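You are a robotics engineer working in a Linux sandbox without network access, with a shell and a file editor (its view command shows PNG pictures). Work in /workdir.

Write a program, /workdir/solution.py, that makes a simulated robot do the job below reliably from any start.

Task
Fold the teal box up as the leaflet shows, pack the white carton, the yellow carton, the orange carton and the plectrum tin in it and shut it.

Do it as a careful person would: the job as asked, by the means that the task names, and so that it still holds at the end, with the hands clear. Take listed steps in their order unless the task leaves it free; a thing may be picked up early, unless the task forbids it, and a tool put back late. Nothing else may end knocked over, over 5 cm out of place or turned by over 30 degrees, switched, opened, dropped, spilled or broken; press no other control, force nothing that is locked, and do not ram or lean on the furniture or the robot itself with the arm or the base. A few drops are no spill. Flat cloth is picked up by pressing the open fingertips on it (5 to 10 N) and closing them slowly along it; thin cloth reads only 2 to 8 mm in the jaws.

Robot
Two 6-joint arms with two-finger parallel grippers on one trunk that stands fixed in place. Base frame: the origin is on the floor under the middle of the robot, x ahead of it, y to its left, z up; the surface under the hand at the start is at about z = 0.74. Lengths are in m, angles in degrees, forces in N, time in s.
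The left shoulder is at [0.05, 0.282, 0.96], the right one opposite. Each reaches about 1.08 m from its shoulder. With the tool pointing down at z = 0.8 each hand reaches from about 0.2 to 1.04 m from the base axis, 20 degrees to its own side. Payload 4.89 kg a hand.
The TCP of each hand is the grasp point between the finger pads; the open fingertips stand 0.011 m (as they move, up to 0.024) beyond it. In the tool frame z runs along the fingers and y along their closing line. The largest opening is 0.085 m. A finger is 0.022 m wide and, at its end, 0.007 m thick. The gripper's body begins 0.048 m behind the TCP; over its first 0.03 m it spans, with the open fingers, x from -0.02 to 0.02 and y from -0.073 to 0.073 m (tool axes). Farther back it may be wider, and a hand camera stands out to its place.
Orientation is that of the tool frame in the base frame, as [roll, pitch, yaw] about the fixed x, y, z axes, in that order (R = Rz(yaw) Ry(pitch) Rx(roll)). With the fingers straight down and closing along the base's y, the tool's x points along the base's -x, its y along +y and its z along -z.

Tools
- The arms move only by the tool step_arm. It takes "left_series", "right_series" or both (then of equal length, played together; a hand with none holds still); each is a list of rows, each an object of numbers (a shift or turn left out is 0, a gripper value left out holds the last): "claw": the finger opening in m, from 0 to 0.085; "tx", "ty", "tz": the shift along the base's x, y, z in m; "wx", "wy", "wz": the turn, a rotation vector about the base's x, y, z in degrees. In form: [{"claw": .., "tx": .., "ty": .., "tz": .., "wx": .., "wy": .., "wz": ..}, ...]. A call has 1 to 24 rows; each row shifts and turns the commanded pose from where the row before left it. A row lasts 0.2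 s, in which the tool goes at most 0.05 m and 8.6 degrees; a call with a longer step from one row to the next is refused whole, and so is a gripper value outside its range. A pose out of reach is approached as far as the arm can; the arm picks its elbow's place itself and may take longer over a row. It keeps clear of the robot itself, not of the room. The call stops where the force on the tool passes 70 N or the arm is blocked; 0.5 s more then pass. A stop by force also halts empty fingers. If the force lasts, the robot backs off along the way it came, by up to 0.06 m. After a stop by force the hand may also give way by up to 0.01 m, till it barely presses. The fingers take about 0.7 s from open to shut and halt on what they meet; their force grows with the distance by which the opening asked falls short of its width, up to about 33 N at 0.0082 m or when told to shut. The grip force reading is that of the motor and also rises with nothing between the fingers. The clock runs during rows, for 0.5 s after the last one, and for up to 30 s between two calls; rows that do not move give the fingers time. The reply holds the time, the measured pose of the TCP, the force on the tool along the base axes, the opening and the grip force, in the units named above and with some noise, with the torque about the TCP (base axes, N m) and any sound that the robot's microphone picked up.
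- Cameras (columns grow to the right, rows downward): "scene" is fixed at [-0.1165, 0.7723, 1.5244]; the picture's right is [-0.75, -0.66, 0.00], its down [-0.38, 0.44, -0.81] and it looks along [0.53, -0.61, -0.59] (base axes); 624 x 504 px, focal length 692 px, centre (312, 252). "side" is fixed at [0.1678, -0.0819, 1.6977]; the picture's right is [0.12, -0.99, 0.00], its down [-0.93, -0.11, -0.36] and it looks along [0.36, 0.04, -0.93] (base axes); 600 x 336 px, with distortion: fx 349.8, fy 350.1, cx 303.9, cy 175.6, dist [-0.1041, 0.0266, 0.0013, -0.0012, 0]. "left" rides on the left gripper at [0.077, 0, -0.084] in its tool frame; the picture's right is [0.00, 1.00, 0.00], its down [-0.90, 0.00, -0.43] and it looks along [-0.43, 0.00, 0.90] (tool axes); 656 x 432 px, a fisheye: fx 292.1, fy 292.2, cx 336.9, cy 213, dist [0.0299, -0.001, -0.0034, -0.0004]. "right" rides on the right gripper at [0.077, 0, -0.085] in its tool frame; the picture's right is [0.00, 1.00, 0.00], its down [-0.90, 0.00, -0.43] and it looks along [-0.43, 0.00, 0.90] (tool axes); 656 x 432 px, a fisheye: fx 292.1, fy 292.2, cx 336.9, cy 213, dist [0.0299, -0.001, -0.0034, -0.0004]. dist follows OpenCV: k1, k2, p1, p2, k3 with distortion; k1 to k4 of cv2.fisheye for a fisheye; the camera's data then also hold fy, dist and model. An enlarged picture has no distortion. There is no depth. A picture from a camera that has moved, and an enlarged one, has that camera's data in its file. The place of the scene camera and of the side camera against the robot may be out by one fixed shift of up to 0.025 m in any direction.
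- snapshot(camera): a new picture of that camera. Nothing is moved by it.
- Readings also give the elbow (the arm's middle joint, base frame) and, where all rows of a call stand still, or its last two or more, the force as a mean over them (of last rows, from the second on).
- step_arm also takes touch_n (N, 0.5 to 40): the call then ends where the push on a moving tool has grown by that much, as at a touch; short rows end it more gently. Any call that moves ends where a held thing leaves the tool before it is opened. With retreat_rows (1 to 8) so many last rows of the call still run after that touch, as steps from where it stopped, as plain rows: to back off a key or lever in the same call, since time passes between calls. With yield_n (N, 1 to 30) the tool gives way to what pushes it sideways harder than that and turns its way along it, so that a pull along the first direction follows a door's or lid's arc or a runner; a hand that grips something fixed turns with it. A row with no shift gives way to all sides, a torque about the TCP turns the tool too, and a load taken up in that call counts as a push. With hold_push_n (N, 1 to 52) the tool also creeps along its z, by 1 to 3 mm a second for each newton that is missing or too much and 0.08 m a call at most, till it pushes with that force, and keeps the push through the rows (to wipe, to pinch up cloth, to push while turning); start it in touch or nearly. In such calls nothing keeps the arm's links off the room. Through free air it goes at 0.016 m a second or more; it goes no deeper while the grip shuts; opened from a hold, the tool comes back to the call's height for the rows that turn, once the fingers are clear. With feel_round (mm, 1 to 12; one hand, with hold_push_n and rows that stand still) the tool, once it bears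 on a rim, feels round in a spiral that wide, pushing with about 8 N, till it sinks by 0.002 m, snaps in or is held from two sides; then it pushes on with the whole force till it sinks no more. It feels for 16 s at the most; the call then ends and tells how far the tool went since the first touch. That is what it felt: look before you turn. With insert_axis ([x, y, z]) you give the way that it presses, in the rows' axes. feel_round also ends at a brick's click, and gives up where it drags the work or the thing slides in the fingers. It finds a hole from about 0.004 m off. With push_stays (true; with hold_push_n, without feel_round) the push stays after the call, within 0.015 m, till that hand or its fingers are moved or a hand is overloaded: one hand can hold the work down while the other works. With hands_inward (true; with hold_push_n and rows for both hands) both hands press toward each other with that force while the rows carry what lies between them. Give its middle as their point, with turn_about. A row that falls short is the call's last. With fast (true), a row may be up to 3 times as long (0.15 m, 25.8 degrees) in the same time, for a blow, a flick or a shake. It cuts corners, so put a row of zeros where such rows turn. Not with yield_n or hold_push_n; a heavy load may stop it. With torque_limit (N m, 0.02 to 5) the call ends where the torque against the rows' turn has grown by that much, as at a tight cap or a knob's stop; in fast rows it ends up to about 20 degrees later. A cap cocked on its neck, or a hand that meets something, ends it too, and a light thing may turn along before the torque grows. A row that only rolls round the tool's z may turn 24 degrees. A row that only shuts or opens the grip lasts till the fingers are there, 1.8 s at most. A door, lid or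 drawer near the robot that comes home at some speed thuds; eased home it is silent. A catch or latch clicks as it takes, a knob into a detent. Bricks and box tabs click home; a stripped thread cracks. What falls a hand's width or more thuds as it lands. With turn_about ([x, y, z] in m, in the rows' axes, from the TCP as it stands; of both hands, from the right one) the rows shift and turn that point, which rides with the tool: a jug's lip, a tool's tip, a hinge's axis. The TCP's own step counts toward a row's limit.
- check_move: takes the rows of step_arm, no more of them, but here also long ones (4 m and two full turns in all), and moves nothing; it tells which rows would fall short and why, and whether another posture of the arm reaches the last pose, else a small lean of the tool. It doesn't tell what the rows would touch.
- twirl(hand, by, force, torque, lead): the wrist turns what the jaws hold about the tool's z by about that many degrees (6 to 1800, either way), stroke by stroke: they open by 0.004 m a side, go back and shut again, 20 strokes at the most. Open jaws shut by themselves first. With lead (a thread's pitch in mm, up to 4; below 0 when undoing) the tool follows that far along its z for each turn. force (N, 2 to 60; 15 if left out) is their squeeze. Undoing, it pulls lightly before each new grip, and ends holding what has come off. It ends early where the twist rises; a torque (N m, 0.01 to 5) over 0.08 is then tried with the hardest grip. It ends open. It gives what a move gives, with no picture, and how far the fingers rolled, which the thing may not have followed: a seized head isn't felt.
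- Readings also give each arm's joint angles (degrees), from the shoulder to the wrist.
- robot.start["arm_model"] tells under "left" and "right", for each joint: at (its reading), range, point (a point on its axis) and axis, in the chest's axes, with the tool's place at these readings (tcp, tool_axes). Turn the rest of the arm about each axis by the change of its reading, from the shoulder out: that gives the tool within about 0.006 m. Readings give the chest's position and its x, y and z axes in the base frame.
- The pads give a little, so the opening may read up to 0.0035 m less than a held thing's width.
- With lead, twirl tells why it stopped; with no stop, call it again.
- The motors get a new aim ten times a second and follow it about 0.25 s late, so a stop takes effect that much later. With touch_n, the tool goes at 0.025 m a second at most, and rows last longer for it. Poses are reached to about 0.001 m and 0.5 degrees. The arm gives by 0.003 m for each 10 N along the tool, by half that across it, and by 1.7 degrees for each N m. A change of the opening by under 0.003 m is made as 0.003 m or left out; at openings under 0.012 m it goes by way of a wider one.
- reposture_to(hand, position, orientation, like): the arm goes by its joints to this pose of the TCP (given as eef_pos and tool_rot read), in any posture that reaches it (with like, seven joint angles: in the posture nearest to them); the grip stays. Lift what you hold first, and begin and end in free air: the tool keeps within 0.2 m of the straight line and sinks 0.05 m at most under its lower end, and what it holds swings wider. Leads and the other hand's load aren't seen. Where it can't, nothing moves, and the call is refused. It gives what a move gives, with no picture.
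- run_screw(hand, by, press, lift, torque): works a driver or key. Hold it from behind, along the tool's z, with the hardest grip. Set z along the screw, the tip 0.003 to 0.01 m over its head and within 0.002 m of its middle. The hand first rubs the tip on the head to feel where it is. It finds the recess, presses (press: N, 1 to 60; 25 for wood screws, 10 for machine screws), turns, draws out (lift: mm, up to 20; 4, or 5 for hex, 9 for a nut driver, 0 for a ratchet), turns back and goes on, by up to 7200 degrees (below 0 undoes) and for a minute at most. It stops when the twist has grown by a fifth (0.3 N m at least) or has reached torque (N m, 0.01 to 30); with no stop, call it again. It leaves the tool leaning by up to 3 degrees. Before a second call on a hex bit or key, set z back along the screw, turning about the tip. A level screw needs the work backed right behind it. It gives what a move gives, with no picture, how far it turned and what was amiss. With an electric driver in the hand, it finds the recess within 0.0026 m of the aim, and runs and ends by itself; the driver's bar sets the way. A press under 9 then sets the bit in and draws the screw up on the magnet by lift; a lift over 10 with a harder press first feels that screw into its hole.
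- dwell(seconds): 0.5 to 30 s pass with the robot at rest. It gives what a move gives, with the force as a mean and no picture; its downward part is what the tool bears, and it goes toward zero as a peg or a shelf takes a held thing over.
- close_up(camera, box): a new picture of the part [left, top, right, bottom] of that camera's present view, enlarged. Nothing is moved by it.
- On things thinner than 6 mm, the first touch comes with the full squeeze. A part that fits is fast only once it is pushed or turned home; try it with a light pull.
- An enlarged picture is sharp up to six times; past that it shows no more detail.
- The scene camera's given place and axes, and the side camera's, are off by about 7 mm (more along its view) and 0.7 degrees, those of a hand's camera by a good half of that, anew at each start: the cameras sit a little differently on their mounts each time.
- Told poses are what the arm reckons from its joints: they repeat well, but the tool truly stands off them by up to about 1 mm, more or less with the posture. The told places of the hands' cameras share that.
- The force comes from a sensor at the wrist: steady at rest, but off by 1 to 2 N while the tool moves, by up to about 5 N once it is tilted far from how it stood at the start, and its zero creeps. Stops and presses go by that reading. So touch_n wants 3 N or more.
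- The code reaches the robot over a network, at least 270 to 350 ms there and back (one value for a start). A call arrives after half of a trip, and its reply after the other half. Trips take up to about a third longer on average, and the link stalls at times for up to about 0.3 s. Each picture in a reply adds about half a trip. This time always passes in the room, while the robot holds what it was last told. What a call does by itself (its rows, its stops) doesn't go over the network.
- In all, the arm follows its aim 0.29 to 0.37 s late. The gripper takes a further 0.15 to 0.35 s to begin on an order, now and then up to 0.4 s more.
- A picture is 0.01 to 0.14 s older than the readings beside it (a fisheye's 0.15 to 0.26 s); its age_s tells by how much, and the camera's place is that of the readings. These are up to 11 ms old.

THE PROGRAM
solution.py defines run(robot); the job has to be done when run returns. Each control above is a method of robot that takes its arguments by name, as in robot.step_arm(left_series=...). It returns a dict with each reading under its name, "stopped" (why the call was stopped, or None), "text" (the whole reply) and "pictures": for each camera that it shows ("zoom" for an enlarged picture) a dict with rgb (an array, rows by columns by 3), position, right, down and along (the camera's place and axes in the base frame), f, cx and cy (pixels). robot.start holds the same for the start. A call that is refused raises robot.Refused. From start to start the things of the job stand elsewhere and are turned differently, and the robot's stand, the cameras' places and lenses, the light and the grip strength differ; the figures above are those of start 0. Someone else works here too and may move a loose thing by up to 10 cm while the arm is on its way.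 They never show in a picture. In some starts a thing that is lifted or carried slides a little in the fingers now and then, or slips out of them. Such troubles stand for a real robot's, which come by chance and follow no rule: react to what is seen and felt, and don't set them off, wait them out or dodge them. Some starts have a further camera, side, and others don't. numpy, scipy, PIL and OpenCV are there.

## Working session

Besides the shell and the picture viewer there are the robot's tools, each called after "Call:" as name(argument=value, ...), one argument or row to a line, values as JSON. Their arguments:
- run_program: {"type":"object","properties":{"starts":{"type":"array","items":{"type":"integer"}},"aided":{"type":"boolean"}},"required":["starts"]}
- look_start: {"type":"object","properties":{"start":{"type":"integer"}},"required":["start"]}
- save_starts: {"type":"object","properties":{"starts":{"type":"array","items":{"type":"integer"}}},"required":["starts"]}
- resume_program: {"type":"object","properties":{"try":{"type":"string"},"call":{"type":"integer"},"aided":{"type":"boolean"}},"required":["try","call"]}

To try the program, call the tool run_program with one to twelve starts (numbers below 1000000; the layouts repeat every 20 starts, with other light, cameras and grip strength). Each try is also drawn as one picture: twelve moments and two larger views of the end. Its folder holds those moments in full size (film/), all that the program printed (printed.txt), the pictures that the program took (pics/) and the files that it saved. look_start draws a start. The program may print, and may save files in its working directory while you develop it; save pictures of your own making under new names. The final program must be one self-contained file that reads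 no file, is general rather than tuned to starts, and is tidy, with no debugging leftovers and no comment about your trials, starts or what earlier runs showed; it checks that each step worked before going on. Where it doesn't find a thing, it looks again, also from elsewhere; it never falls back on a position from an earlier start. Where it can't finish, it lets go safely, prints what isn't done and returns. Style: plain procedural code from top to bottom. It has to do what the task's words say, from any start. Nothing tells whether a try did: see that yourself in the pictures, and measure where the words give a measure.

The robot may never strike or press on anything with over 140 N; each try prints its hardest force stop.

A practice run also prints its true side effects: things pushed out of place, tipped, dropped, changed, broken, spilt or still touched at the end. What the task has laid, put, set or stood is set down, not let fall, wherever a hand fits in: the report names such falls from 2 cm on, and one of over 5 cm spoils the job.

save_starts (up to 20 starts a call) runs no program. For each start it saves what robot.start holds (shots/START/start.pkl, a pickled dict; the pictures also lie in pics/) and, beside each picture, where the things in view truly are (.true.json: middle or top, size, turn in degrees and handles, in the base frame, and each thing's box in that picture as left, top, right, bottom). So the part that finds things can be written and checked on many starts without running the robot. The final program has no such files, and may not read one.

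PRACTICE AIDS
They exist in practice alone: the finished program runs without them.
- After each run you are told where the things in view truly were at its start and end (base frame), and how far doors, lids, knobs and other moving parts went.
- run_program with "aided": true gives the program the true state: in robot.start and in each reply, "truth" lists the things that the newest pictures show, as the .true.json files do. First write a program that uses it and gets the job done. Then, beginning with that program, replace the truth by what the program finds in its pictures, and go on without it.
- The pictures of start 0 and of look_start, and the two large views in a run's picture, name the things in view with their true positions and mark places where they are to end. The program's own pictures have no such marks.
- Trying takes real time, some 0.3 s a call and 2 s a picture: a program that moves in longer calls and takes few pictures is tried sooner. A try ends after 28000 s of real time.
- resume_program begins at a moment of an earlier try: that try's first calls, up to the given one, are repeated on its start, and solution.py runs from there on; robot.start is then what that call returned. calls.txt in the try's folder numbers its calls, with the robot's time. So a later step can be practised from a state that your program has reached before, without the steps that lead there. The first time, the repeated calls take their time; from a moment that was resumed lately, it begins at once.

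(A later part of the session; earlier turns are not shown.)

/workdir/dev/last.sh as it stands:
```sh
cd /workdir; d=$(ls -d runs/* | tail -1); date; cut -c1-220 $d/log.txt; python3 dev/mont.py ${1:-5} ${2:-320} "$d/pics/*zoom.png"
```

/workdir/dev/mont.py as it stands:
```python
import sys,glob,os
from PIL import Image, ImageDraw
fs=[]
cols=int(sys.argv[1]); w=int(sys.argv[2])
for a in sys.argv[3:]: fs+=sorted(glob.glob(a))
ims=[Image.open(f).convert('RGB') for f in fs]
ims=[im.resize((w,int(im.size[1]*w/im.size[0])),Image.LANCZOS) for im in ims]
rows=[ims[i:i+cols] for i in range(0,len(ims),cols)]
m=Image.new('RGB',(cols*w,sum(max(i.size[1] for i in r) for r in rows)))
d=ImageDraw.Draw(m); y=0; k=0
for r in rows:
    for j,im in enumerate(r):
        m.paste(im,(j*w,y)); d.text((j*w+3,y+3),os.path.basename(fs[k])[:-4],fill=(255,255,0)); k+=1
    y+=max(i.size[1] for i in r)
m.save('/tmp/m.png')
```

Call:
run_program(
  starts=[14],
  aided=true,
)

```text
start 14: the program ran to its end; ended at 108 s after 45 calls; force stops 0; side effects: po box is still touched; picture: runs/017_start14/film.png
truly, at the start (base frame, m): teal box middle [0.545, 0.079, 0.741], turned -90.0 degrees; white carton middle [0.551, 0.324, 0.75], turned 2.0 degrees; teal box inside top [0.546, 0.079, 0.743], turned -90.0 degrees; yellow carton middle [0.644, 0.361, 0.75], turned -96.0 degrees; orange carton middle [0.617, -0.242, 0.75], turned 21.0 degrees; plectrum tin middle [0.573, -0.141, 0.748], turned -16.0 degrees; teal box left side middle [0.545, 0.194, 0.741], turned to 0.0 degrees (shut 90.0, open 0.0); teal box left back ear middle [0.626, 0.193, 0.741], turned to 0.0 degrees (shut 90.0, open 0.0); teal box left front ear middle [0.461, 0.194, 0.741], turned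 to -0.0 degrees (shut 90.0, open 0.0); teal box left lid wing middle [0.706, 0.182, 0.741], turned to 0.0 degrees (shut 90.0, open 0.0); teal box right back ear middle [0.625, -0.035, 0.741], turned to 0.0 degrees (shut 90.0, open 0.0); teal box right lid wing middle [0.705, -0.025, 0.741], turned to 0.0 degrees (shut 90.0, open 0.0); teal box right side middle [0.544, -0.035, 0.741], turned to 0.0 degrees (shut 90.0, open 0.0); teal box back wall middle [0.626, 0.079, 0.741], turned to -0.0 degrees (shut 90.0, open 0.0); teal box front wall middle [0.463, 0.08, 0.741], turned to -0.0 degrees (shut 90.0, open 0.0); teal box right front ear middle [0.46, -0.034, 0.741], turned to -0.0 degrees (shut 90.0, open 0.0)
truly, at the end (base frame, m): teal box middle [0.563, 0.104, 0.741], turned -87.0 degrees; white carton middle [0.551, 0.324, 0.75], turned 2.0 degrees; teal box inside top [0.565, 0.104, 0.743], turned -87.0 degrees; yellow carton middle [0.644, 0.361, 0.75], turned -96.0 degrees; orange carton middle [0.617, -0.242, 0.75], turned 21.0 degrees; plectrum tin middle [0.573, -0.141, 0.748], turned -16.0 degrees; teal box left side middle [0.558, 0.203, 0.763], turned to 70.7 degrees (shut 90.0, open 0.0); teal box left front ear middle [0.504, 0.173, 0.772], turned to 91.6 degrees (shut 90.0, open 0.0); teal box back wall middle [0.645, 0.109, 0.742], turned to 0.0 degrees (shut 90.0, open 0.0); teal box right front ear middle [0.485, -0.014, 0.742], turned to 0.1 degrees (shut 90.0, open 0.0); teal box right side middle [0.569, -0.01, 0.741], turned to -0.0 degrees (shut 90.0, open 0.0); teal box front wall middle [0.481, 0.1, 0.742], turned to 0.2 degrees (shut 90.0, open 0.0); teal box left back ear middle [0.639, 0.208, 0.763], turned to -0.6 degrees (shut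 90.0, open 0.0); teal box wall top middle [0.455, 0.098, 0.742], turned to -0.0 degrees (shut 90.0, open 0.0); teal box inner wall middle [0.43, 0.097, 0.742], turned to -0.0 degrees (shut 90.0, open 0.0); teal box right back ear middle [0.65, -0.005, 0.742], turned to 0.7 degrees (shut 90.0, open 0.0)
truly, parts that move: teal box left side turns from 90 (shut) to 0 (open) degrees: 0 at the start, 0 to 134.5 on the way, 70.7 at the end; teal box left back ear turns from 90 (shut) to 0 (open) degrees: 0 at the start, -0.6 to 0 on the way, -0.6 at the end; teal box left front ear turns from 90 (shut) to 0 (open) degrees: -0 at the start, -0.6 to 165.7 on the way, 91.6 at the end; teal box left lid wing turns from 90 (shut) to 0 (open) degrees: 0 at the start, 0 to 0 on the way, 0 at the end; teal box right back ear turns from 90 (shut) to 0 (open) degrees: 0 at the start, 0 to 0.7 on the way, 0.7 at the end; teal box right lid wing turns from 90 (shut) to 0 (open) degrees: 0 at the start, 0 to 0 on the way, -0 at the end; teal box right side turns from 90 (shut) to 0 (open) degrees: 0 at the start, 0 to 0.1 on the way, -0 at the end; teal box back wall turns from 90 (shut) to 0 (open) degrees: -0 at the start, -0 to -0 on the way, 0 at the end
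```

```bash
sh /workdir/dev/last.sh 4 400
```

```text
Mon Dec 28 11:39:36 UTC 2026
t=3.3 l tip [-59.7  10.  120.1] err [0.3 0.1 0.1] F [-0.6  0.6  0.2] o 0.0 r tip [149.8  -0.6 120.4] err [-0.4 -0.6  0.4] F [0.3 0.9 0.9] o 36.4 
t=6.0 l tip [-39.6  10.3   6.4] err [ 0.4  0.4 -0.4] F [-0.4  0.5 -0.2] o 0.0 
t=8.0 l tip [-39.8  10.7   5.7] err [ 0.2  0.8 -1.1] F [-1.2 -5.1 21.6] o 0.0 
t=10.1 r tip [127.4  -0.4   8.9] err [-0.4 -0.4  1.1] F [-0.1  0.5  0.8] o 36.4 
t=11.9 r tip [127.2  -0.6   3.8] err [0. 0. 0.] F [-0.   0.8  1.7] o 36.4 STOP stopped in row 4 (right hand): the force on the tool changed by as much as was asked; the commanded pose now l 
t=14.7 r tip [117.3  -0.2   4. ] err [ 2.5 -0.2  0.1] F [6.2 1.1 1.1] o 36.7 
z0 1.0
t=18.7 r tip [102.7  -0.2  33.8] err [ 0.  -0.2 -0.1] F [-0.3  0.6  0.2] o 36.4 
  <prised> ([0.545, 0.079, 0.741], -90.0, 0) 
t=21.2 r tip [127.7   0.2  32.4] err [ 0.1  0.2 -0.5] F [-0.4  0.9  0.5] o 36.4 
t=26.3 r tip [53.7 -0.3 26.3] err [ 1.  -0.3 -0.4] F [0.1 0.8 0.9] o 36.4 
  <bent> ([0.545, 0.079, 0.741], -90.0, 0) 
t=33.8 r tip [111.   -0.5  77.6] err [ 1.3 -0.5 -0.2] F [0.1 0.6 0.2] o 36.4 
  <let go> ([0.546, 0.079, 0.741], -90.0, 0) 
t=38.2 l tip [-150.5    0.1   68.7] err [ -0.5   0.2 -11.3] F [-0.4  0.7  0. ] o 36.0 
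t=42.9 r tip [40.2 10.9  6.3] err [ 0.1  1.  -0.5] F [0.3 0.6 1.5] o 0.0 
t=45.0 r tip [40.1 11.2  5. ] err [ 0.   1.2 -1.8] F [ 2.2 -4.4 22. ] o 0.0 
t=46.9 l tip [-129.6   -0.5    3.3] err [-1.6 -0.5 -4.5] F [-5.8 -3.7 18.1] o 36.7 
t=48.5 l tip [-129.5   -0.1    3.5] err [0. 0. 0.] F [-0.6 -0.9  5.1] o 36.4 STOP stopped in row 3 (left hand): the force on the tool changed by as much as was asked; the commanded pose now li 
t=51.4 l tip [-117.2    0.6    4.1] err [-2.4  0.6  0.5] F [-11.3   0.3   6.1] o 37.2 
z0 0.7
t=55.5 l tip [-105.2    0.4   33.8] err [-2.4  0.3  0.1] F [-11.2  -1.    5.1] o 37.2 
  <prised> ([0.546, 0.079, 0.741], -90.0, 0) LS=41.6
t=57.7 l tip [-126.1   -0.3   32.1] err [ 1.4 -0.3 -0.8] F [-0.1  0.4  0.1] o 36.0 
t=62.9 l tip [-53.   -0.1  26.6] err [-0.4  0.  -0.2] F [-4.6 -0.9  1.6] o 36.4 
  <bent> ([0.546, 0.079, 0.741], -90.0, 0) LS=134.5 LFE=-0.6 LBE=-0.6
t=70.5 l tip [-109.1   -0.    76.8] err [ 0.4  0.  -1. ] F [-0.2 -0.1 -0.1] o 36.0 
  <let go> ([0.547, 0.079, 0.741], -90.0, 0) LS=77.4 LFE=-0.6 LBE=-0.6
t=73.3 l tip [-157.3  -96.2    7.6] err [ 0.6 -0.1 -0.7] F [-0.3  0.2 -0.2] o 70.1 
t=77.7 l tip [-99.6 -20.2  15.6] err [ 0.9 -0.1 -0.8] F [ 0.  -0.1  0.9] o 70.1 
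  <ear round> ([0.547, 0.079, 0.741], -90.0, 0) LFE=147.1 LS=75.0 LBE=-0.6
t=81.0 l tip [-88.2 -20.3  17.1] err [ 0.3 -0.3 -1. ] F [-0.4 -0.2 -0. ] o 14.4 
  <ear squeezed> ([0.547, 0.079, 0.741], -90.0, 0) LFE=165.7 LS=80.4 LBE=-0.6
t=83.6 l tip [-106.1  -20.3   74.1] err [ 0.6 -0.3 -1.1] F [-0.6  0.2  0.3] o 70.3 
  <ear let go> ([0.547, 0.079, 0.741], -90.0, 0) LS=70.8 LFE=92.0 LBE=-0.6
t=88.0 r tip [130.1 -79.9  68.2] err [  0.    0.1 -11.9] F [-0.1  0.3  0.6] o 70.1 
t=92.7 l tip [-39.2  20.    6.3] err [ 0.8  0.3 -0.5] F [-0.2  0.2  3.5] o 0.0 
t=94.8 l tip [-39.2  20.    5.6] err [ 0.9  0.3 -1.2] F [-1.1 -4.4 22.5] o 0.0 
t=96.9 r tip [161.4 -96.5   3.7] err [ 2.8 -0.5 -5.4] F [ 9.5 -5.3 20.5] o 72.7 
t=101.4 r tip [103.3 -22.3   5.5] err [  2.4  -2.2 -11.2] F [ 5.7 -5.9  6.4] o 71.2 
  <ear round> ([0.558, 0.082, 0.741], -84.0, 0) LS=70.8 LFE=91.9 LBE=-0.6
t=104.6 r tip [ 88.6 -20.8   6.8] err [ -0.2  -0.9 -11.2] F [0.5 0.4 0.3] o 14.4 
  <ear squeezed> ([0.563, 0.105, 0.741], -87.0, 0) LS=70.7 LFE=91.6 LBE=-0.6 RBE=0.7
t=107.2 r tip [107.3 -20.7  63.7] err [  0.4  -0.8 -11.5] F [0.4 0.9 0.2] o 70.3 
  <ear let go> ([0.563, 0.104, 0.741], -87.0, 0) LS=70.7 LFE=91.6 LBE=-0.6 RBE=0.7
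```

View /tmp/m.png

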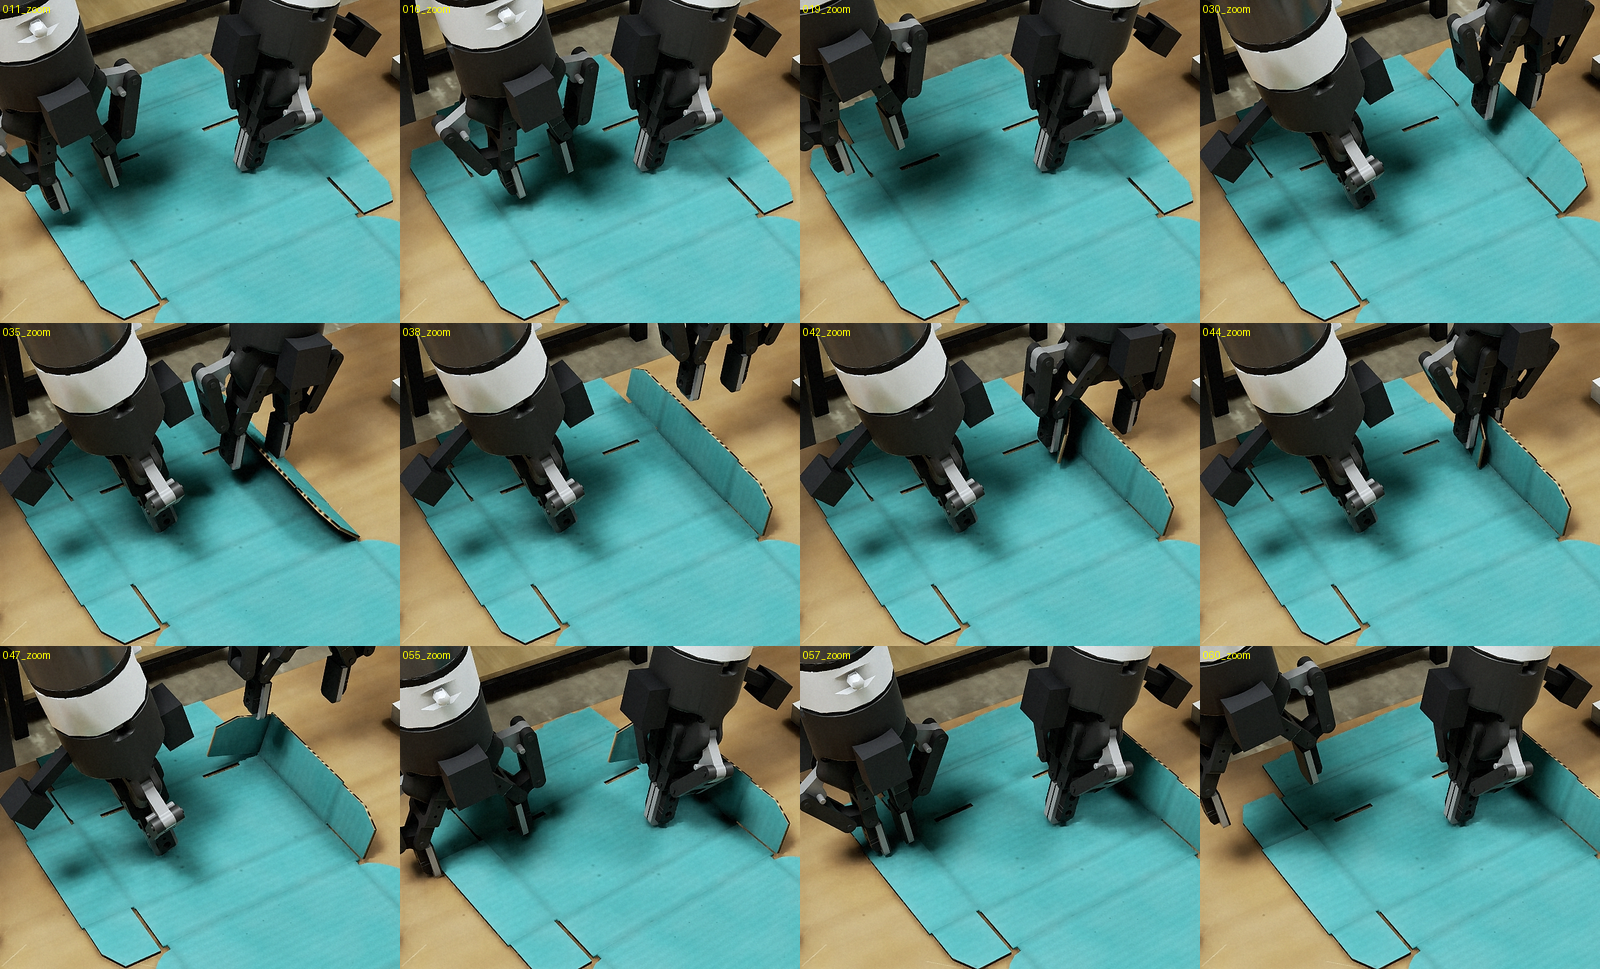

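```bash
cd /workdir; cat dev/core.py; echo ------; cat dev/fold.py; echo ------; cat dev/dbg.py; echo ------; cat dev/e1.py; echo -----; cat dev/util.py dev/last.sh dev/mk.sh
```

```text
import numpy as np
import cv2
from scipy.spatial.transform import Rotation as Rot

HANDS = ("left", "right")
S = {}


class Trouble(Exception):
    pass


def cosd(a):
    return np.cos(np.radians(a))


def sind(a):
    return np.sin(np.radians(a))


def heading(a):
    return np.array([cosd(a), sind(a), 0.0])


UP = np.array([0.0, 0.0, 1.0])


def other(hand):
    return "left" if hand == "right" else "right"


def side_of(hand):
    return 1 if hand == "right" else -1


def measured(hand):
    r = S["reply"]
    return 1000 * np.array(r[hand + "_eef_pos"]), Rot.from_euler("xyz", r[hand + "_tool_rot"], degrees=True)


def force(hand):
    r = S["reply"]
    return np.array(r.get(hand + "_mean force", r[hand + "_ft_force"]), float)


def reach(opening):
    return np.sqrt(57.15 ** 2 - (opening / 2 - 5.2) ** 2) - 32.9


def world(p):
    return S["origin"] + Rot.from_euler("z", S["yaw"], degrees=True).apply(p)


def attitude(camera, lean=0.0, toward=0.0):
    x = heading(camera)
    upright = Rot.from_matrix(np.column_stack([x, np.cross(-UP, x), -UP]))
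    return Rot.from_rotvec(lean * heading(toward + 90), degrees=True) * upright


def tip(p, att, opening=0.0, finger=0):
    """Waypoint with the inner corner of a fingertip (finger = +-1), or their middle (0), at p in the box frame."""
    R = Rot.from_euler("z", S["yaw"], degrees=True) * att
    return world(p) - R.apply([0, finger * opening / 2, reach(opening)]), R, opening


def move(paths, step=40.0, turn=8.0, still=0, **options):
    at = {h: S["aim"][h] for h in paths}
    rows = {h: [] for h in paths}
    for i in range(len(next(iter(paths.values())))):
        n = 1
        for h in paths:
            p, R = paths[h][i][:2]
            pace = paths[h][i][3] if len(paths[h][i]) > 3 else step
            n = max(n, np.linalg.norm(p - at[h][0]) / pace, np.degrees((R * at[h][1].inv()).magnitude()) / turn)
        n = int(np.ceil(n - 1e-6))
        for h in paths:
            p, R, opening = paths[h][i][:3]
            row = np.r_[(p - at[h][0]) / 1000, (R * at[h][1].inv()).as_rotvec(degrees=True)] / n
            new = [dict(zip(("tx", "ty", "tz", "wx", "wy", "wz"), row.tolist())) for _ in range(n)]
            if opening != at[h][2]:
                new[0]["claw"] = float(opening) / 1000
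            rows[h] += new
            at[h] = (p, R, opening)
    for h in paths:
        rows[h] += [{} for _ in range(still)]
    for i in range(0, len(next(iter(rows.values()))), 24):
        S["reply"] = S["robot"].step_arm(**{h + "_series": rows[h][i:i + 24] for h in rows}, **options)
        if S["reply"]["stopped"]:
            for h in paths:
                S["aim"][h] = measured(h) + (at[h][2],)
            log_call(paths, options)
            return S["reply"]["stopped"]
    S["aim"].update(at)
    log_call(paths, options)
    return None


def go(hand, *points, **options):
    return move({hand: list(points)}, **options)


def paced(step, points):
    return [p + (step,) for p in points]


def shifted(hand, d):
    p, R, opening = S["aim"][hand]
    return p + np.array(d, float), R, opening


def hold(hand, x, y, camera=None, lean=15, toward=None, push=28):
    out = 90 - 90 * side_of(hand)
    att = attitude(out if camera is None else camera, lean, out if toward is None else toward)
    z = 3 + 11 * sind(lean)
    go(hand, rise(hand, 75), tip([x, y, 75], att), tip([x, y, z + 12], att), *paced(5, [tip([x, y, z + 1], att)]))
    go(hand, S["aim"][hand], still=4, hold_push_n=push, push_stays=True, insert_axis=[0, 0, -1])
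    S["aim"][hand] = measured(hand) + (0.0,)


def rise(hand, height):
    p, R, opening = S["aim"][hand]
    low = (p + R.apply([0, 0, reach(opening)]))[2] - S["origin"][2]
    return shifted(hand, [0, 0, max(0.0, height - low)])
------


def panel_frame(hand, hinge, out, camera, lean, opening):
    att = attitude(camera, lean, out)
    finger = 1 if att.apply([0, 1, 0]) @ heading(out) > 0 else -1
    return lambda u, z: tip(np.array([*hinge, 0.0]) + u * heading(out) + z * UP, att, opening, finger)


def prise(hand, hinge, out, camera, length, angle):
    """Catches the free edge of a flat panel with one pad and swings it up; it stays ajar."""
    at = panel_frame(hand, hinge, out, camera, 9, 36)
    go(hand, rise(hand, 75), at(length + 9, 75), at(length + 9, 5))
    go(hand, at(length + 9, -3), step=2, touch_n=4)
    z0 = S["aim"][hand][0][2] - at(length + 9, 0)[0][2]
    r = length - 4
    go(hand, at(length + 2, z0), at(r, z0), step=2.5, still=2)
    note(f"z0 {z0:.1f}")
    arc = [at(r * cosd(a), z0 + (r + 1.5) * sind(a)) for a in np.arange(0, angle + 0.1, 3)[1:]]
    go(hand, *arc, step=5)
    peek("prised")
    go(hand, at(length + 9, (r + 1.5) * sind(angle)), step=10)
    return at


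def bend(hand, at, length, angle, seconds):
    """Gets under a panel that stands ajar and bends it over to that angle."""
    path = [at(length + 8, 4), at(length - 1, 4), at(0.82 * length, 0.3 * length), at(0.6 * length, 0.5 * length), at(0.3 * length, 0.58 * length)]
    r = 0.68 * length
    path += [at(r * cosd(a) + 1.5 * sind(a), 1.5 + r * sind(a) - 1.5 * cosd(a)) for a in np.linspace(90, angle, 7)]
    go(hand, *path, step=7)
    S["robot"].dwell(seconds=seconds)
    peek("bent")
    go(hand, at(-0.3 * length, 0.8 * length), at(0.3 * length, 0.9 * length), at(0.8 * length, length + 10), at(0.8 * length, 75), step=12)
    peek("let go")


def fold_side(hand):
    s = side_of(hand)
    at = prise(hand, (s * 91.5, 0), 90 - 90 * s, -90, 45, 45)
    bend(hand, at, 45, 136, 3)


def fold_ear(hand, end, gap):
    """Sweeps an ear round (end -1: front, +1: back) and squeezes it against its side."""
    s = side_of(hand)
    out = 90 - 90 * s
    lean = 8
    att = attitude(-90, lean, out)
    inner = s
    def at(u, v, opening=70, h=16):
        p = np.array([s * (91.5 + u * cosd(lean) + h * sind(lean)), end * (56 + v), 1.5 + h * cosd(lean) - u * sind(lean)])
        return tip(p, att, opening, inner)
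    go(hand, rise(hand, 75), at(30, 40, h=75), at(30, 40))
    path = [at(14, 40), at(0, 40), at(-14, 34), at(-24, 22), at(-28, 8), at(-30, -8), at(-30, -24), at(-28, -36)]
    go(hand, *path, step=8)
    peek("ear round")
    path = [at(-28 + (70 - o) * (28 - gap + 2) / (70 - gap), -36, o) for o in np.linspace(70, gap, 6)[1:]]
    go(hand, *path, step=8, still=3)
    peek("ear squeezed")
    go(hand, at(-30, -36, 70), at(-30, -36, 70, 75), step=15)
    peek("ear let go")
------


import json
np.set_printoptions(precision=1, suppress=True, linewidth=200)
LOG = open("log.txt", "w")
def note(s):
    LOG.write(s + "\n"); LOG.flush()
def local(p):
    return Rot.from_euler("z", -S["yaw"], degrees=True).apply(p - S["origin"])
def log_call(paths, options):
    r = S["reply"]; s = f"t={r['t']}"
    for h in paths:
        p, R = measured(h); o = 1000 * r[h + "_opening"]
        s += f" {h[0]} tip {local(p + R.apply([0, 0, reach(min(o,85))]))} err {local(p) - local(S['aim'][h][0])} F {local(force(h) + S['origin'])} o {o:.1f}"
    if r["stopped"]: s += " STOP " + r["stopped"][:110]
    extra = [l for l in r["text"].split("\n") if not l.startswith(("left", "right", "chest", "t:", "stopped"))]
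    note(s + " " + " ".join(extra)[:200])
    with open("aims.txt", "a") as f:
        f.write(json.dumps([r["t"], S["origin"].tolist(), S["yaw"], {h: [S["aim"][h][0].tolist(), S["aim"][h][1].as_quat().tolist(), S["aim"][h][2]] for h in HANDS}]) + "\n")
def peek(tag, cam=None, P=None, half=None):
    cam = cam or S.get("peekcam", "scene")
    if cam == "none": return
    cams = S.setdefault("cams", {k: v for k, v in S["robot"].start["pictures"].items() if k in ("scene", "side")})
    if cam not in cams: cams[cam] = S["robot"].snapshot(camera=cam)["pictures"][cam]
    c = cams[cam]
    d = world(S.get("peekat", [0, 0, 30]) if P is None else P) / 1000 - c["position"]; z = d @ c["along"]
    u = c["cx"] + c["f"] * (d @ c["right"]) / z; v = c["cy"] + c["f"] * (d @ c["down"]) / z
    s = (half or S.get("peekhalf", 0.17)) * c["f"] / z; H, W = c["rgb"].shape[:2]
    r = S["robot"].close_up(camera=cam, box=[int(max(0, u - s)), int(max(0, v - s * H / W)), int(min(W, u + s)), int(min(H, v + s * H / W))])
    T = {t["name"]: t for t in r.get("truth", [])}
    b = T.get("teal box")
    ab = lambda n: "".join(w[0].upper() for w in n.split()[2:]) if n != "teal box lid" else "LID"
    note(f"  <{tag}> {(b['centre'], b['yaw'], b['tilt']) if b else None} " + " ".join(f"{ab(n)}={t['now']}" for n, t in T.items() if abs(t.get('now', 0)) > 0.3))
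    return T
def begin(robot, origin, yaw):
    S["robot"] = robot; S["reply"] = robot.start
    if "left_eef_pos" not in robot.start: S["reply"] = robot.dwell(seconds=0.5)
    S["origin"] = np.array(origin, float); S["yaw"] = yaw
    S["aim"] = {h: measured(h) + (round(1000 * S["reply"][h + "_opening"]),) for h in HANDS}
------
def run(robot):
    begin(robot, [545, 79.3, 740], -90.3)
    move({"left": [tip([-60, 10, 120], attitude(180, 15, 180))], "right": [tip([150, 0, 120], attitude(-90, 9, 0), 36)]})
    hold("left", -40, 10)
    fold_side("right")
    go("left", rise("left", 75), tip([-150, 0, 80], attitude(-90, 9, 180), 36))
    hold("right", 40, 10)
    fold_side("left")
    fold_ear("left", -1, 14)
    go("right", rise("right", 75), tip([130, -80, 80], attitude(-90, 9, 0), 70))
    hold("left", -40, 20)
    fold_ear("right", -1, 14)
-----
import numpy as np, json, cv2, glob, pickle
from PIL import Image
def load(png):
    c=json.load(open(png[:-4]+'.json'))
    for k in ('position','right','down','along','dist'):
        if k in c: c[k]=np.array(c[k],float)
    c['rgb']=np.array(Image.open(png).convert('RGB'))
    return c
def project(c,P):
    P=np.asarray(P,float); d=P-c['position']
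    x=d@c['right']; y=d@c['down']; z=d@c['along']
    fy=c.get('fy',c['f'])
    m=c.get('model')
    if m=='fisheye':
        r=np.hypot(x,y)+1e-12; th=np.arctan2(r,z); k=c['dist']
        td=th*(1+k[0]*th**2+k[1]*th**4+k[2]*th**6+k[3]*th**8)
        u=x/r*td; v=y/r*td
    else:
        u=x/z; v=y/z
        if m=='radial':
            k1,k2,p1,p2,k3=c['dist']; r2=u*u+v*v; g=1+k1*r2+k2*r2**2+k3*r2**3
            u,v=u*g+2*p1*u*v+p2*(r2+2*u*u), v*g+p1*(r2+2*v*v)+2*p2*u*v
    return np.stack([c['cx']+c['f']*u,c['cy']+fy*v],-1)
def ortho(c,origin,yaw,xr,yr,res,z):
    xs=np.arange(xr[0],xr[1],res); ys=np.arange(yr[1],yr[0],-res)
    X,Y=np.meshgrid(xs,ys); a=np.radians(yaw)
    P=np.stack([origin[0]+X*np.cos(a)-Y*np.sin(a),origin[1]+X*np.sin(a)+Y*np.cos(a),np.full_like(X,z)],-1)
    uv=project(c,P).astype(np.float32)
    return cv2.remap(c['rgb'],uv[...,0],uv[...,1],cv2.INTER_CUBIC)
cd /workdir; d=$(ls -d runs/* | tail -1); date; cut -c1-220 $d/log.txt; python3 dev/mont.py ${1:-5} ${2:-320} "$d/pics/*zoom.png"
cd /workdir; cat dev/core.py dev/fold.py dev/dbg.py dev/${1:-e1}.py > solution.py; python3 -m pyflakes solution.py 2>/dev/null; python3 -c "import ast;ast.parse(open('solution.py').read())"
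```

```bash
cd /workdir; ls runs runs/017_start14; cat runs/017_start14/log.txt | head -100; cat runs/017_start14/calls.txt | head -60
```

```text
runs:
002_start0
003_start0
004_start14
005_start14
006_start14
007_start14
008_start14
009_start14
010_start14
011_start14
012_start14
013_start14
014_start14
015_start14
016_start14
017_start14

runs/017_start14:
aims.txt
calls.txt
film
film.png
log.txt
pics
printed.txt
solution.py
t=3.3 l tip [-59.7  10.  120.1] err [0.3 0.1 0.1] F [-0.6  0.6  0.2] o 0.0 r tip [149.8  -0.6 120.4] err [-0.4 -0.6  0.4] F [0.3 0.9 0.9] o 36.4 
t=6.0 l tip [-39.6  10.3   6.4] err [ 0.4  0.4 -0.4] F [-0.4  0.5 -0.2] o 0.0 
t=8.0 l tip [-39.8  10.7   5.7] err [ 0.2  0.8 -1.1] F [-1.2 -5.1 21.6] o 0.0 
t=10.1 r tip [127.4  -0.4   8.9] err [-0.4 -0.4  1.1] F [-0.1  0.5  0.8] o 36.4 
t=11.9 r tip [127.2  -0.6   3.8] err [0. 0. 0.] F [-0.   0.8  1.7] o 36.4 STOP stopped in row 4 (right hand): the force on the tool changed by as much as was asked; the commanded pose now l 
t=14.7 r tip [117.3  -0.2   4. ] err [ 2.5 -0.2  0.1] F [6.2 1.1 1.1] o 36.7 
z0 1.0
t=18.7 r tip [102.7  -0.2  33.8] err [ 0.  -0.2 -0.1] F [-0.3  0.6  0.2] o 36.4 
  <prised> ([0.545, 0.079, 0.741], -90.0, 0) 
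t=21.2 r tip [127.7   0.2  32.4] err [ 0.1  0.2 -0.5] F [-0.4  0.9  0.5] o 36.4 
t=26.3 r tip [53.7 -0.3 26.3] err [ 1.  -0.3 -0.4] F [0.1 0.8 0.9] o 36.4 
  <bent> ([0.545, 0.079, 0.741], -90.0, 0) 
t=33.8 r tip [111.   -0.5  77.6] err [ 1.3 -0.5 -0.2] F [0.1 0.6 0.2] o 36.4 
  <let go> ([0.546, 0.079, 0.741], -90.0, 0) 
t=38.2 l tip [-150.5    0.1   68.7] err [ -0.5   0.2 -11.3] F [-0.4  0.7  0. ] o 36.0 
t=42.9 r tip [40.2 10.9  6.3] err [ 0.1  1.  -0.5] F [0.3 0.6 1.5] o 0.0 
t=45.0 r tip [40.1 11.2  5. ] err [ 0.   1.2 -1.8] F [ 2.2 -4.4 22. ] o 0.0 
t=46.9 l tip [-129.6   -0.5    3.3] err [-1.6 -0.5 -4.5] F [-5.8 -3.7 18.1] o 36.7 
t=48.5 l tip [-129.5   -0.1    3.5] err [0. 0. 0.] F [-0.6 -0.9  5.1] o 36.4 STOP stopped in row 3 (left hand): the force on the tool changed by as much as was asked; the commanded pose now li 
t=51.4 l tip [-117.2    0.6    4.1] err [-2.4  0.6  0.5] F [-11.3   0.3   6.1] o 37.2 
z0 0.7
t=55.5 l tip [-105.2    0.4   33.8] err [-2.4  0.3  0.1] F [-11.2  -1.    5.1] o 37.2 
  <prised> ([0.546, 0.079, 0.741], -90.0, 0) LS=41.6
t=57.7 l tip [-126.1   -0.3   32.1] err [ 1.4 -0.3 -0.8] F [-0.1  0.4  0.1] o 36.0 
t=62.9 l tip [-53.   -0.1  26.6] err [-0.4  0.  -0.2] F [-4.6 -0.9  1.6] o 36.4 
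  <bent> ([0.546, 0.079, 0.741], -90.0, 0) LS=134.5 LFE=-0.6 LBE=-0.6
t=70.5 l tip [-109.1   -0.    76.8] err [ 0.4  0.  -1. ] F [-0.2 -0.1 -0.1] o 36.0 
  <let go> ([0.547, 0.079, 0.741], -90.0, 0) LS=77.4 LFE=-0.6 LBE=-0.6
t=73.3 l tip [-157.3  -96.2    7.6] err [ 0.6 -0.1 -0.7] F [-0.3  0.2 -0.2] o 70.1 
t=77.7 l tip [-99.6 -20.2  15.6] err [ 0.9 -0.1 -0.8] F [ 0.  -0.1  0.9] o 70.1 
  <ear round> ([0.547, 0.079, 0.741], -90.0, 0) LFE=147.1 LS=75.0 LBE=-0.6
t=81.0 l tip [-88.2 -20.3  17.1] err [ 0.3 -0.3 -1. ] F [-0.4 -0.2 -0. ] o 14.4 
  <ear squeezed> ([0.547, 0.079, 0.741], -90.0, 0) LFE=165.7 LS=80.4 LBE=-0.6
t=83.6 l tip [-106.1  -20.3   74.1] err [ 0.6 -0.3 -1.1] F [-0.6  0.2  0.3] o 70.3 
  <ear let go> ([0.547, 0.079, 0.741], -90.0, 0) LS=70.8 LFE=92.0 LBE=-0.6
t=88.0 r tip [130.1 -79.9  68.2] err [  0.    0.1 -11.9] F [-0.1  0.3  0.6] o 70.1 
t=92.7 l tip [-39.2  20.    6.3] err [ 0.8  0.3 -0.5] F [-0.2  0.2  3.5] o 0.0 
t=94.8 l tip [-39.2  20.    5.6] err [ 0.9  0.3 -1.2] F [-1.1 -4.4 22.5] o 0.0 
t=96.9 r tip [161.4 -96.5   3.7] err [ 2.8 -0.5 -5.4] F [ 9.5 -5.3 20.5] o 72.7 
t=101.4 r tip [103.3 -22.3   5.5] err [  2.4  -2.2 -11.2] F [ 5.7 -5.9  6.4] o 71.2 
  <ear round> ([0.558, 0.082, 0.741], -84.0, 0) LS=70.8 LFE=91.9 LBE=-0.6
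t=104.6 r tip [ 88.6 -20.8   6.8] err [ -0.2  -0.9 -11.2] F [0.5 0.4 0.3] o 14.4 
  <ear squeezed> ([0.563, 0.105, 0.741], -87.0, 0) LS=70.7 LFE=91.6 LBE=-0.6 RBE=0.7
t=107.2 r tip [107.3 -20.7  63.7] err [  0.4  -0.8 -11.5] F [0.4 0.9 0.2] o 70.3 
  <ear let go> ([0.563, 0.104, 0.741], -87.0, 0) LS=70.7 LFE=91.6 LBE=-0.6 RBE=0.7
1 3.3 s step_arm
2 6.0 s step_arm
3 8.0 s step_arm
4 10.1 s step_arm
5 11.9 s step_arm
6 14.7 s step_arm
7 18.7 s step_arm
8 19.2 s close_up
9 21.2 s step_arm
10 26.3 s step_arm
11 30.2 s dwell
12 30.6 s close_up
13 33.8 s step_arm
14 34.2 s close_up
15 38.2 s step_arm
16 42.9 s step_arm
17 45.0 s step_arm
18 46.9 s step_arm
19 48.5 s step_arm
20 51.4 s step_arm
21 55.5 s step_arm
22 55.9 s close_up
23 57.7 s step_arm
24 62.9 s step_arm
25 66.8 s dwell
26 67.2 s close_up
27 70.5 s step_arm
28 70.9 s close_up
29 73.3 s step_arm
30 77.7 s step_arm
31 78.1 s close_up
32 81.0 s step_arm
33 81.3 s close_up
34 83.6 s step_arm
35 84.0 s close_up
36 88.0 s step_arm
37 92.7 s step_arm
38 94.8 s step_arm
39 96.9 s step_arm
40 101.4 s step_arm
41 101.8 s close_up
42 104.6 s step_arm
43 104.9 s close_up
44 107.2 s step_arm
45 107.7 s close_up
```

View /workdir/runs/017_start14/film.png

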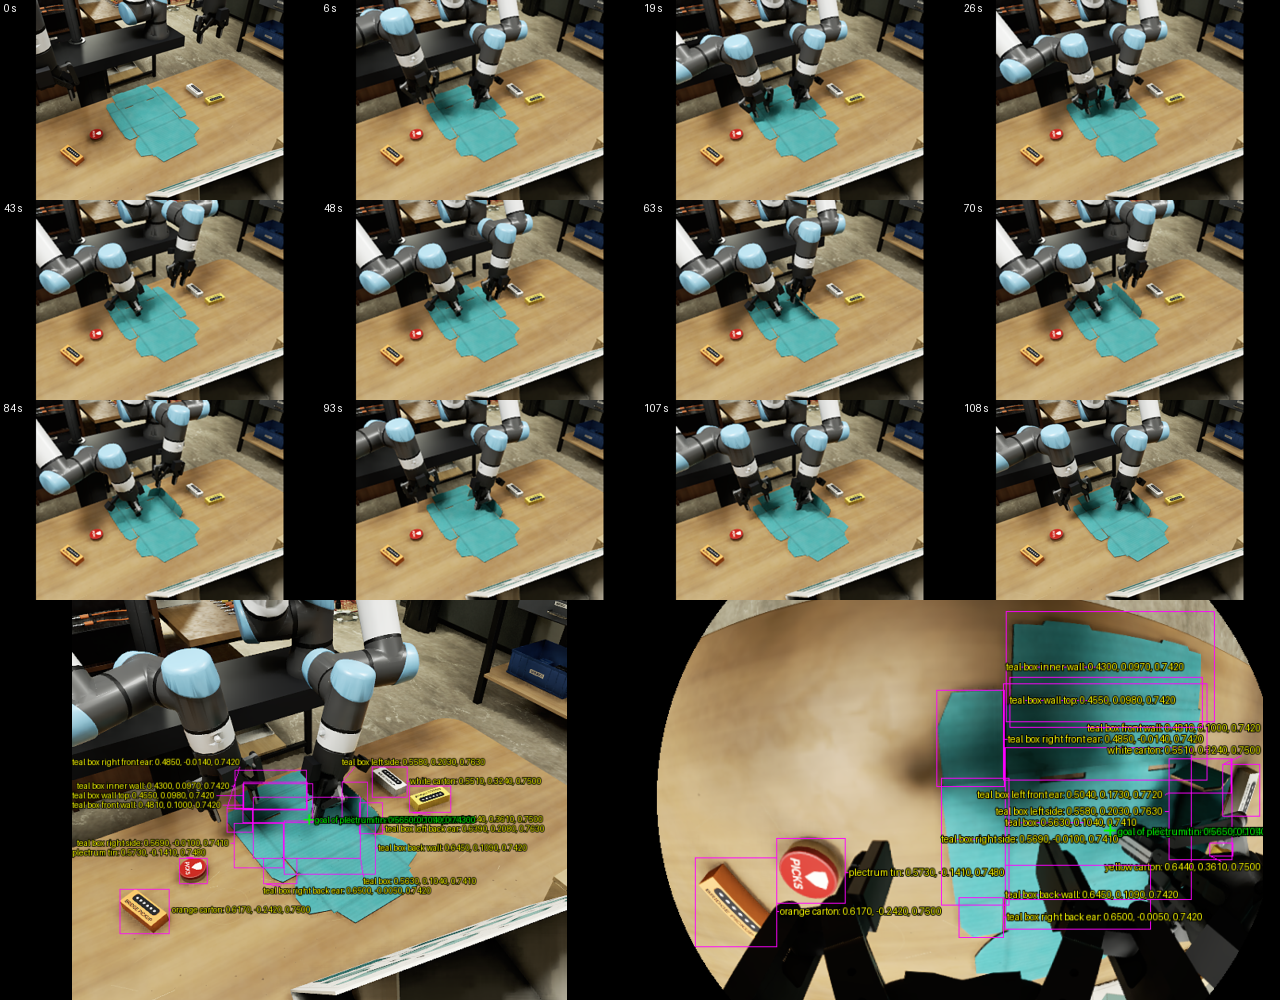

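```bash
cd /workdir; ls; ls shots/14 shots/14/pics; cat shots/14/pics/000_scene.true.json | head -c 4000; ls /tmp/*.png
```

```text
dev
pics
runs
shots
solution.py
start0
shots/14:
pics
start.pkl

shots/14/pics:
000_left.json
000_left.png
000_left.true.json
000_right.json
000_right.png
000_right.true.json
000_scene.json
000_scene.png
000_scene.true.json
000_side.json
000_side.png
000_side.true.json
{"time_s": 0.0, "things": [{"name": "teal box", "centre": [0.545, 0.079, 0.741], "size": [0.183, 0.118, 0.003], "yaw": -90.0, "tilt": 0, "foot_top_z": [0.74, 0.743], "box": [210, 240, 344, 323]}, {"name": "white carton", "centre": [0.551, 0.324, 0.75], "size": [0.082, 0.032, 0.02], "yaw": 2.0, "tilt": 0, "foot_top_z": [0.74, 0.76], "box": [378, 210, 422, 248]}, {"name": "teal box inside", "top": [0.546, 0.079, 0.743], "size": [0.156, 0.081], "yaw": -90.0}, {"name": "yellow carton", "centre": [0.644, 0.361, 0.75], "size": [0.082, 0.032, 0.02], "yaw": -96.0, "tilt": 0, "foot_top_z": [0.74, 0.76], "box": [425, 234, 477, 267]}, {"name": "orange carton", "centre": [0.617, -0.242, 0.75], "size": [0.082, 0.032, 0.02], "yaw": 21.0, "tilt": 0, "foot_top_z": [0.74, 0.76], "box": [60, 364, 122, 420]}, {"name": "plectrum tin", "centre": [0.573, -0.141, 0.748], "size": [0.048, 0.048, 0.016], "yaw": -16.0, "tilt": 0, "foot_top_z": [0.74, 0.756], "box": [135, 325, 170, 357]}, {"name": "teal box left side", "centre": [0.545, 0.194, 0.741], "moves": "turns", "axis": [1.0, -0.01, 0.0], "pivot": [0.545, 0.171, 0.741], "now": 0.0, "shut_open": [90.0, 0.0], "box": [308, 233, 366, 279]}, {"name": "teal box left back ear", "centre": [0.626, 0.193, 0.741], "handles": [[0.645, 0.184, 0.741]], "moves": "turns", "axis": [-0.01, -1.0, 0.0], "pivot": [0.601, 0.194, 0.741], "now": 0.0, "shut_open": [90.0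, 0.0], "box": [345, 269, 379, 298]}, {"name": "teal box left front ear", "centre": [0.461, 0.194, 0.741], "handles": [[0.439, 0.185, 0.741]], "moves": "turns", "axis": [0.01, 1.0, 0.0], "pivot": [0.489, 0.194, 0.741], "now": -0.0, "shut_open": [90.0, 0.0], "box": [293, 218, 328, 240]}, {"name": "teal box left lid wing", "centre": [0.706, 0.182, 0.741], "handles": [[0.716, 0.194, 0.741]], "moves": "turns", "axis": [1.0, -0.01, 0.0], "pivot": [0.703, 0.166, 0.741], "now": 0.0, "shut_open": [90.0, 0.0], "box": [361, 298, 412, 339]}, {"name": "teal box right back ear", "centre": [0.625, -0.035, 0.741], "handles": [[0.644, -0.031, 0.741]], "moves": "turns", "axis": [-0.01, -1.0, 0.0], "pivot": [0.6, -0.036, 0.741], "now": 0.0, "shut_open": [90.0, 0.0], "box": [216, 322, 256, 354]}, {"name": "teal box right lid wing", "centre": [0.705, -0.025, 0.741], "handles": [[0.715, -0.038, 0.741]], "moves": "turns", "axis": [-1.0, 0.01, 0.0], "pivot": [0.702, -0.008, 0.741], "now": 0.0, "shut_open": [90.0, 0.0], "box": [251, 343, 294, 395]}, {"name": "teal box right side", "centre": [0.544, -0.035, 0.741], "moves": "turns", "axis": [-1.0, 0.01, 0.0], "pivot": [0.544, -0.012, 0.741], "now": 0.0, "shut_open": [90.0, 0.0], "box": [185, 278, 242, 333]}, {"name": "teal box back wall", "centre": [0.626, 0.079, 0.741], "moves": "turns", "axis": [-0.01, -1.0, 0.0], "pivot": [0.604, 0.079, 0.741], "now": -0.0, "shut_open": [90.0, 0.0], "box": [243, 279, 361, 343]}, {"name": "teal box front wall", "centre": [0.463, 0.08, 0.741], "moves": "turns", "axis": [0.01, 1.0, 0.0], "pivot": [0.485, 0.08, 0.741], "now": -0.0, "shut_open": [90.0, 0.0], "box": [198, 226, 307, 277]}, {"name": "teal box right front ear", "centre": [0.46, -0.034, 0.741], "handles": [[0.437, -0.03, 0.741]], "moves": "turns", "axis":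 [0.01, 1.0, 0.0], "pivot": [0.488, -0.035, 0.741], "now": -0.0, "shut_open": [90.0, 0.0], "box": [177, 258, 209, 287]}]}/tmp/m.png
```

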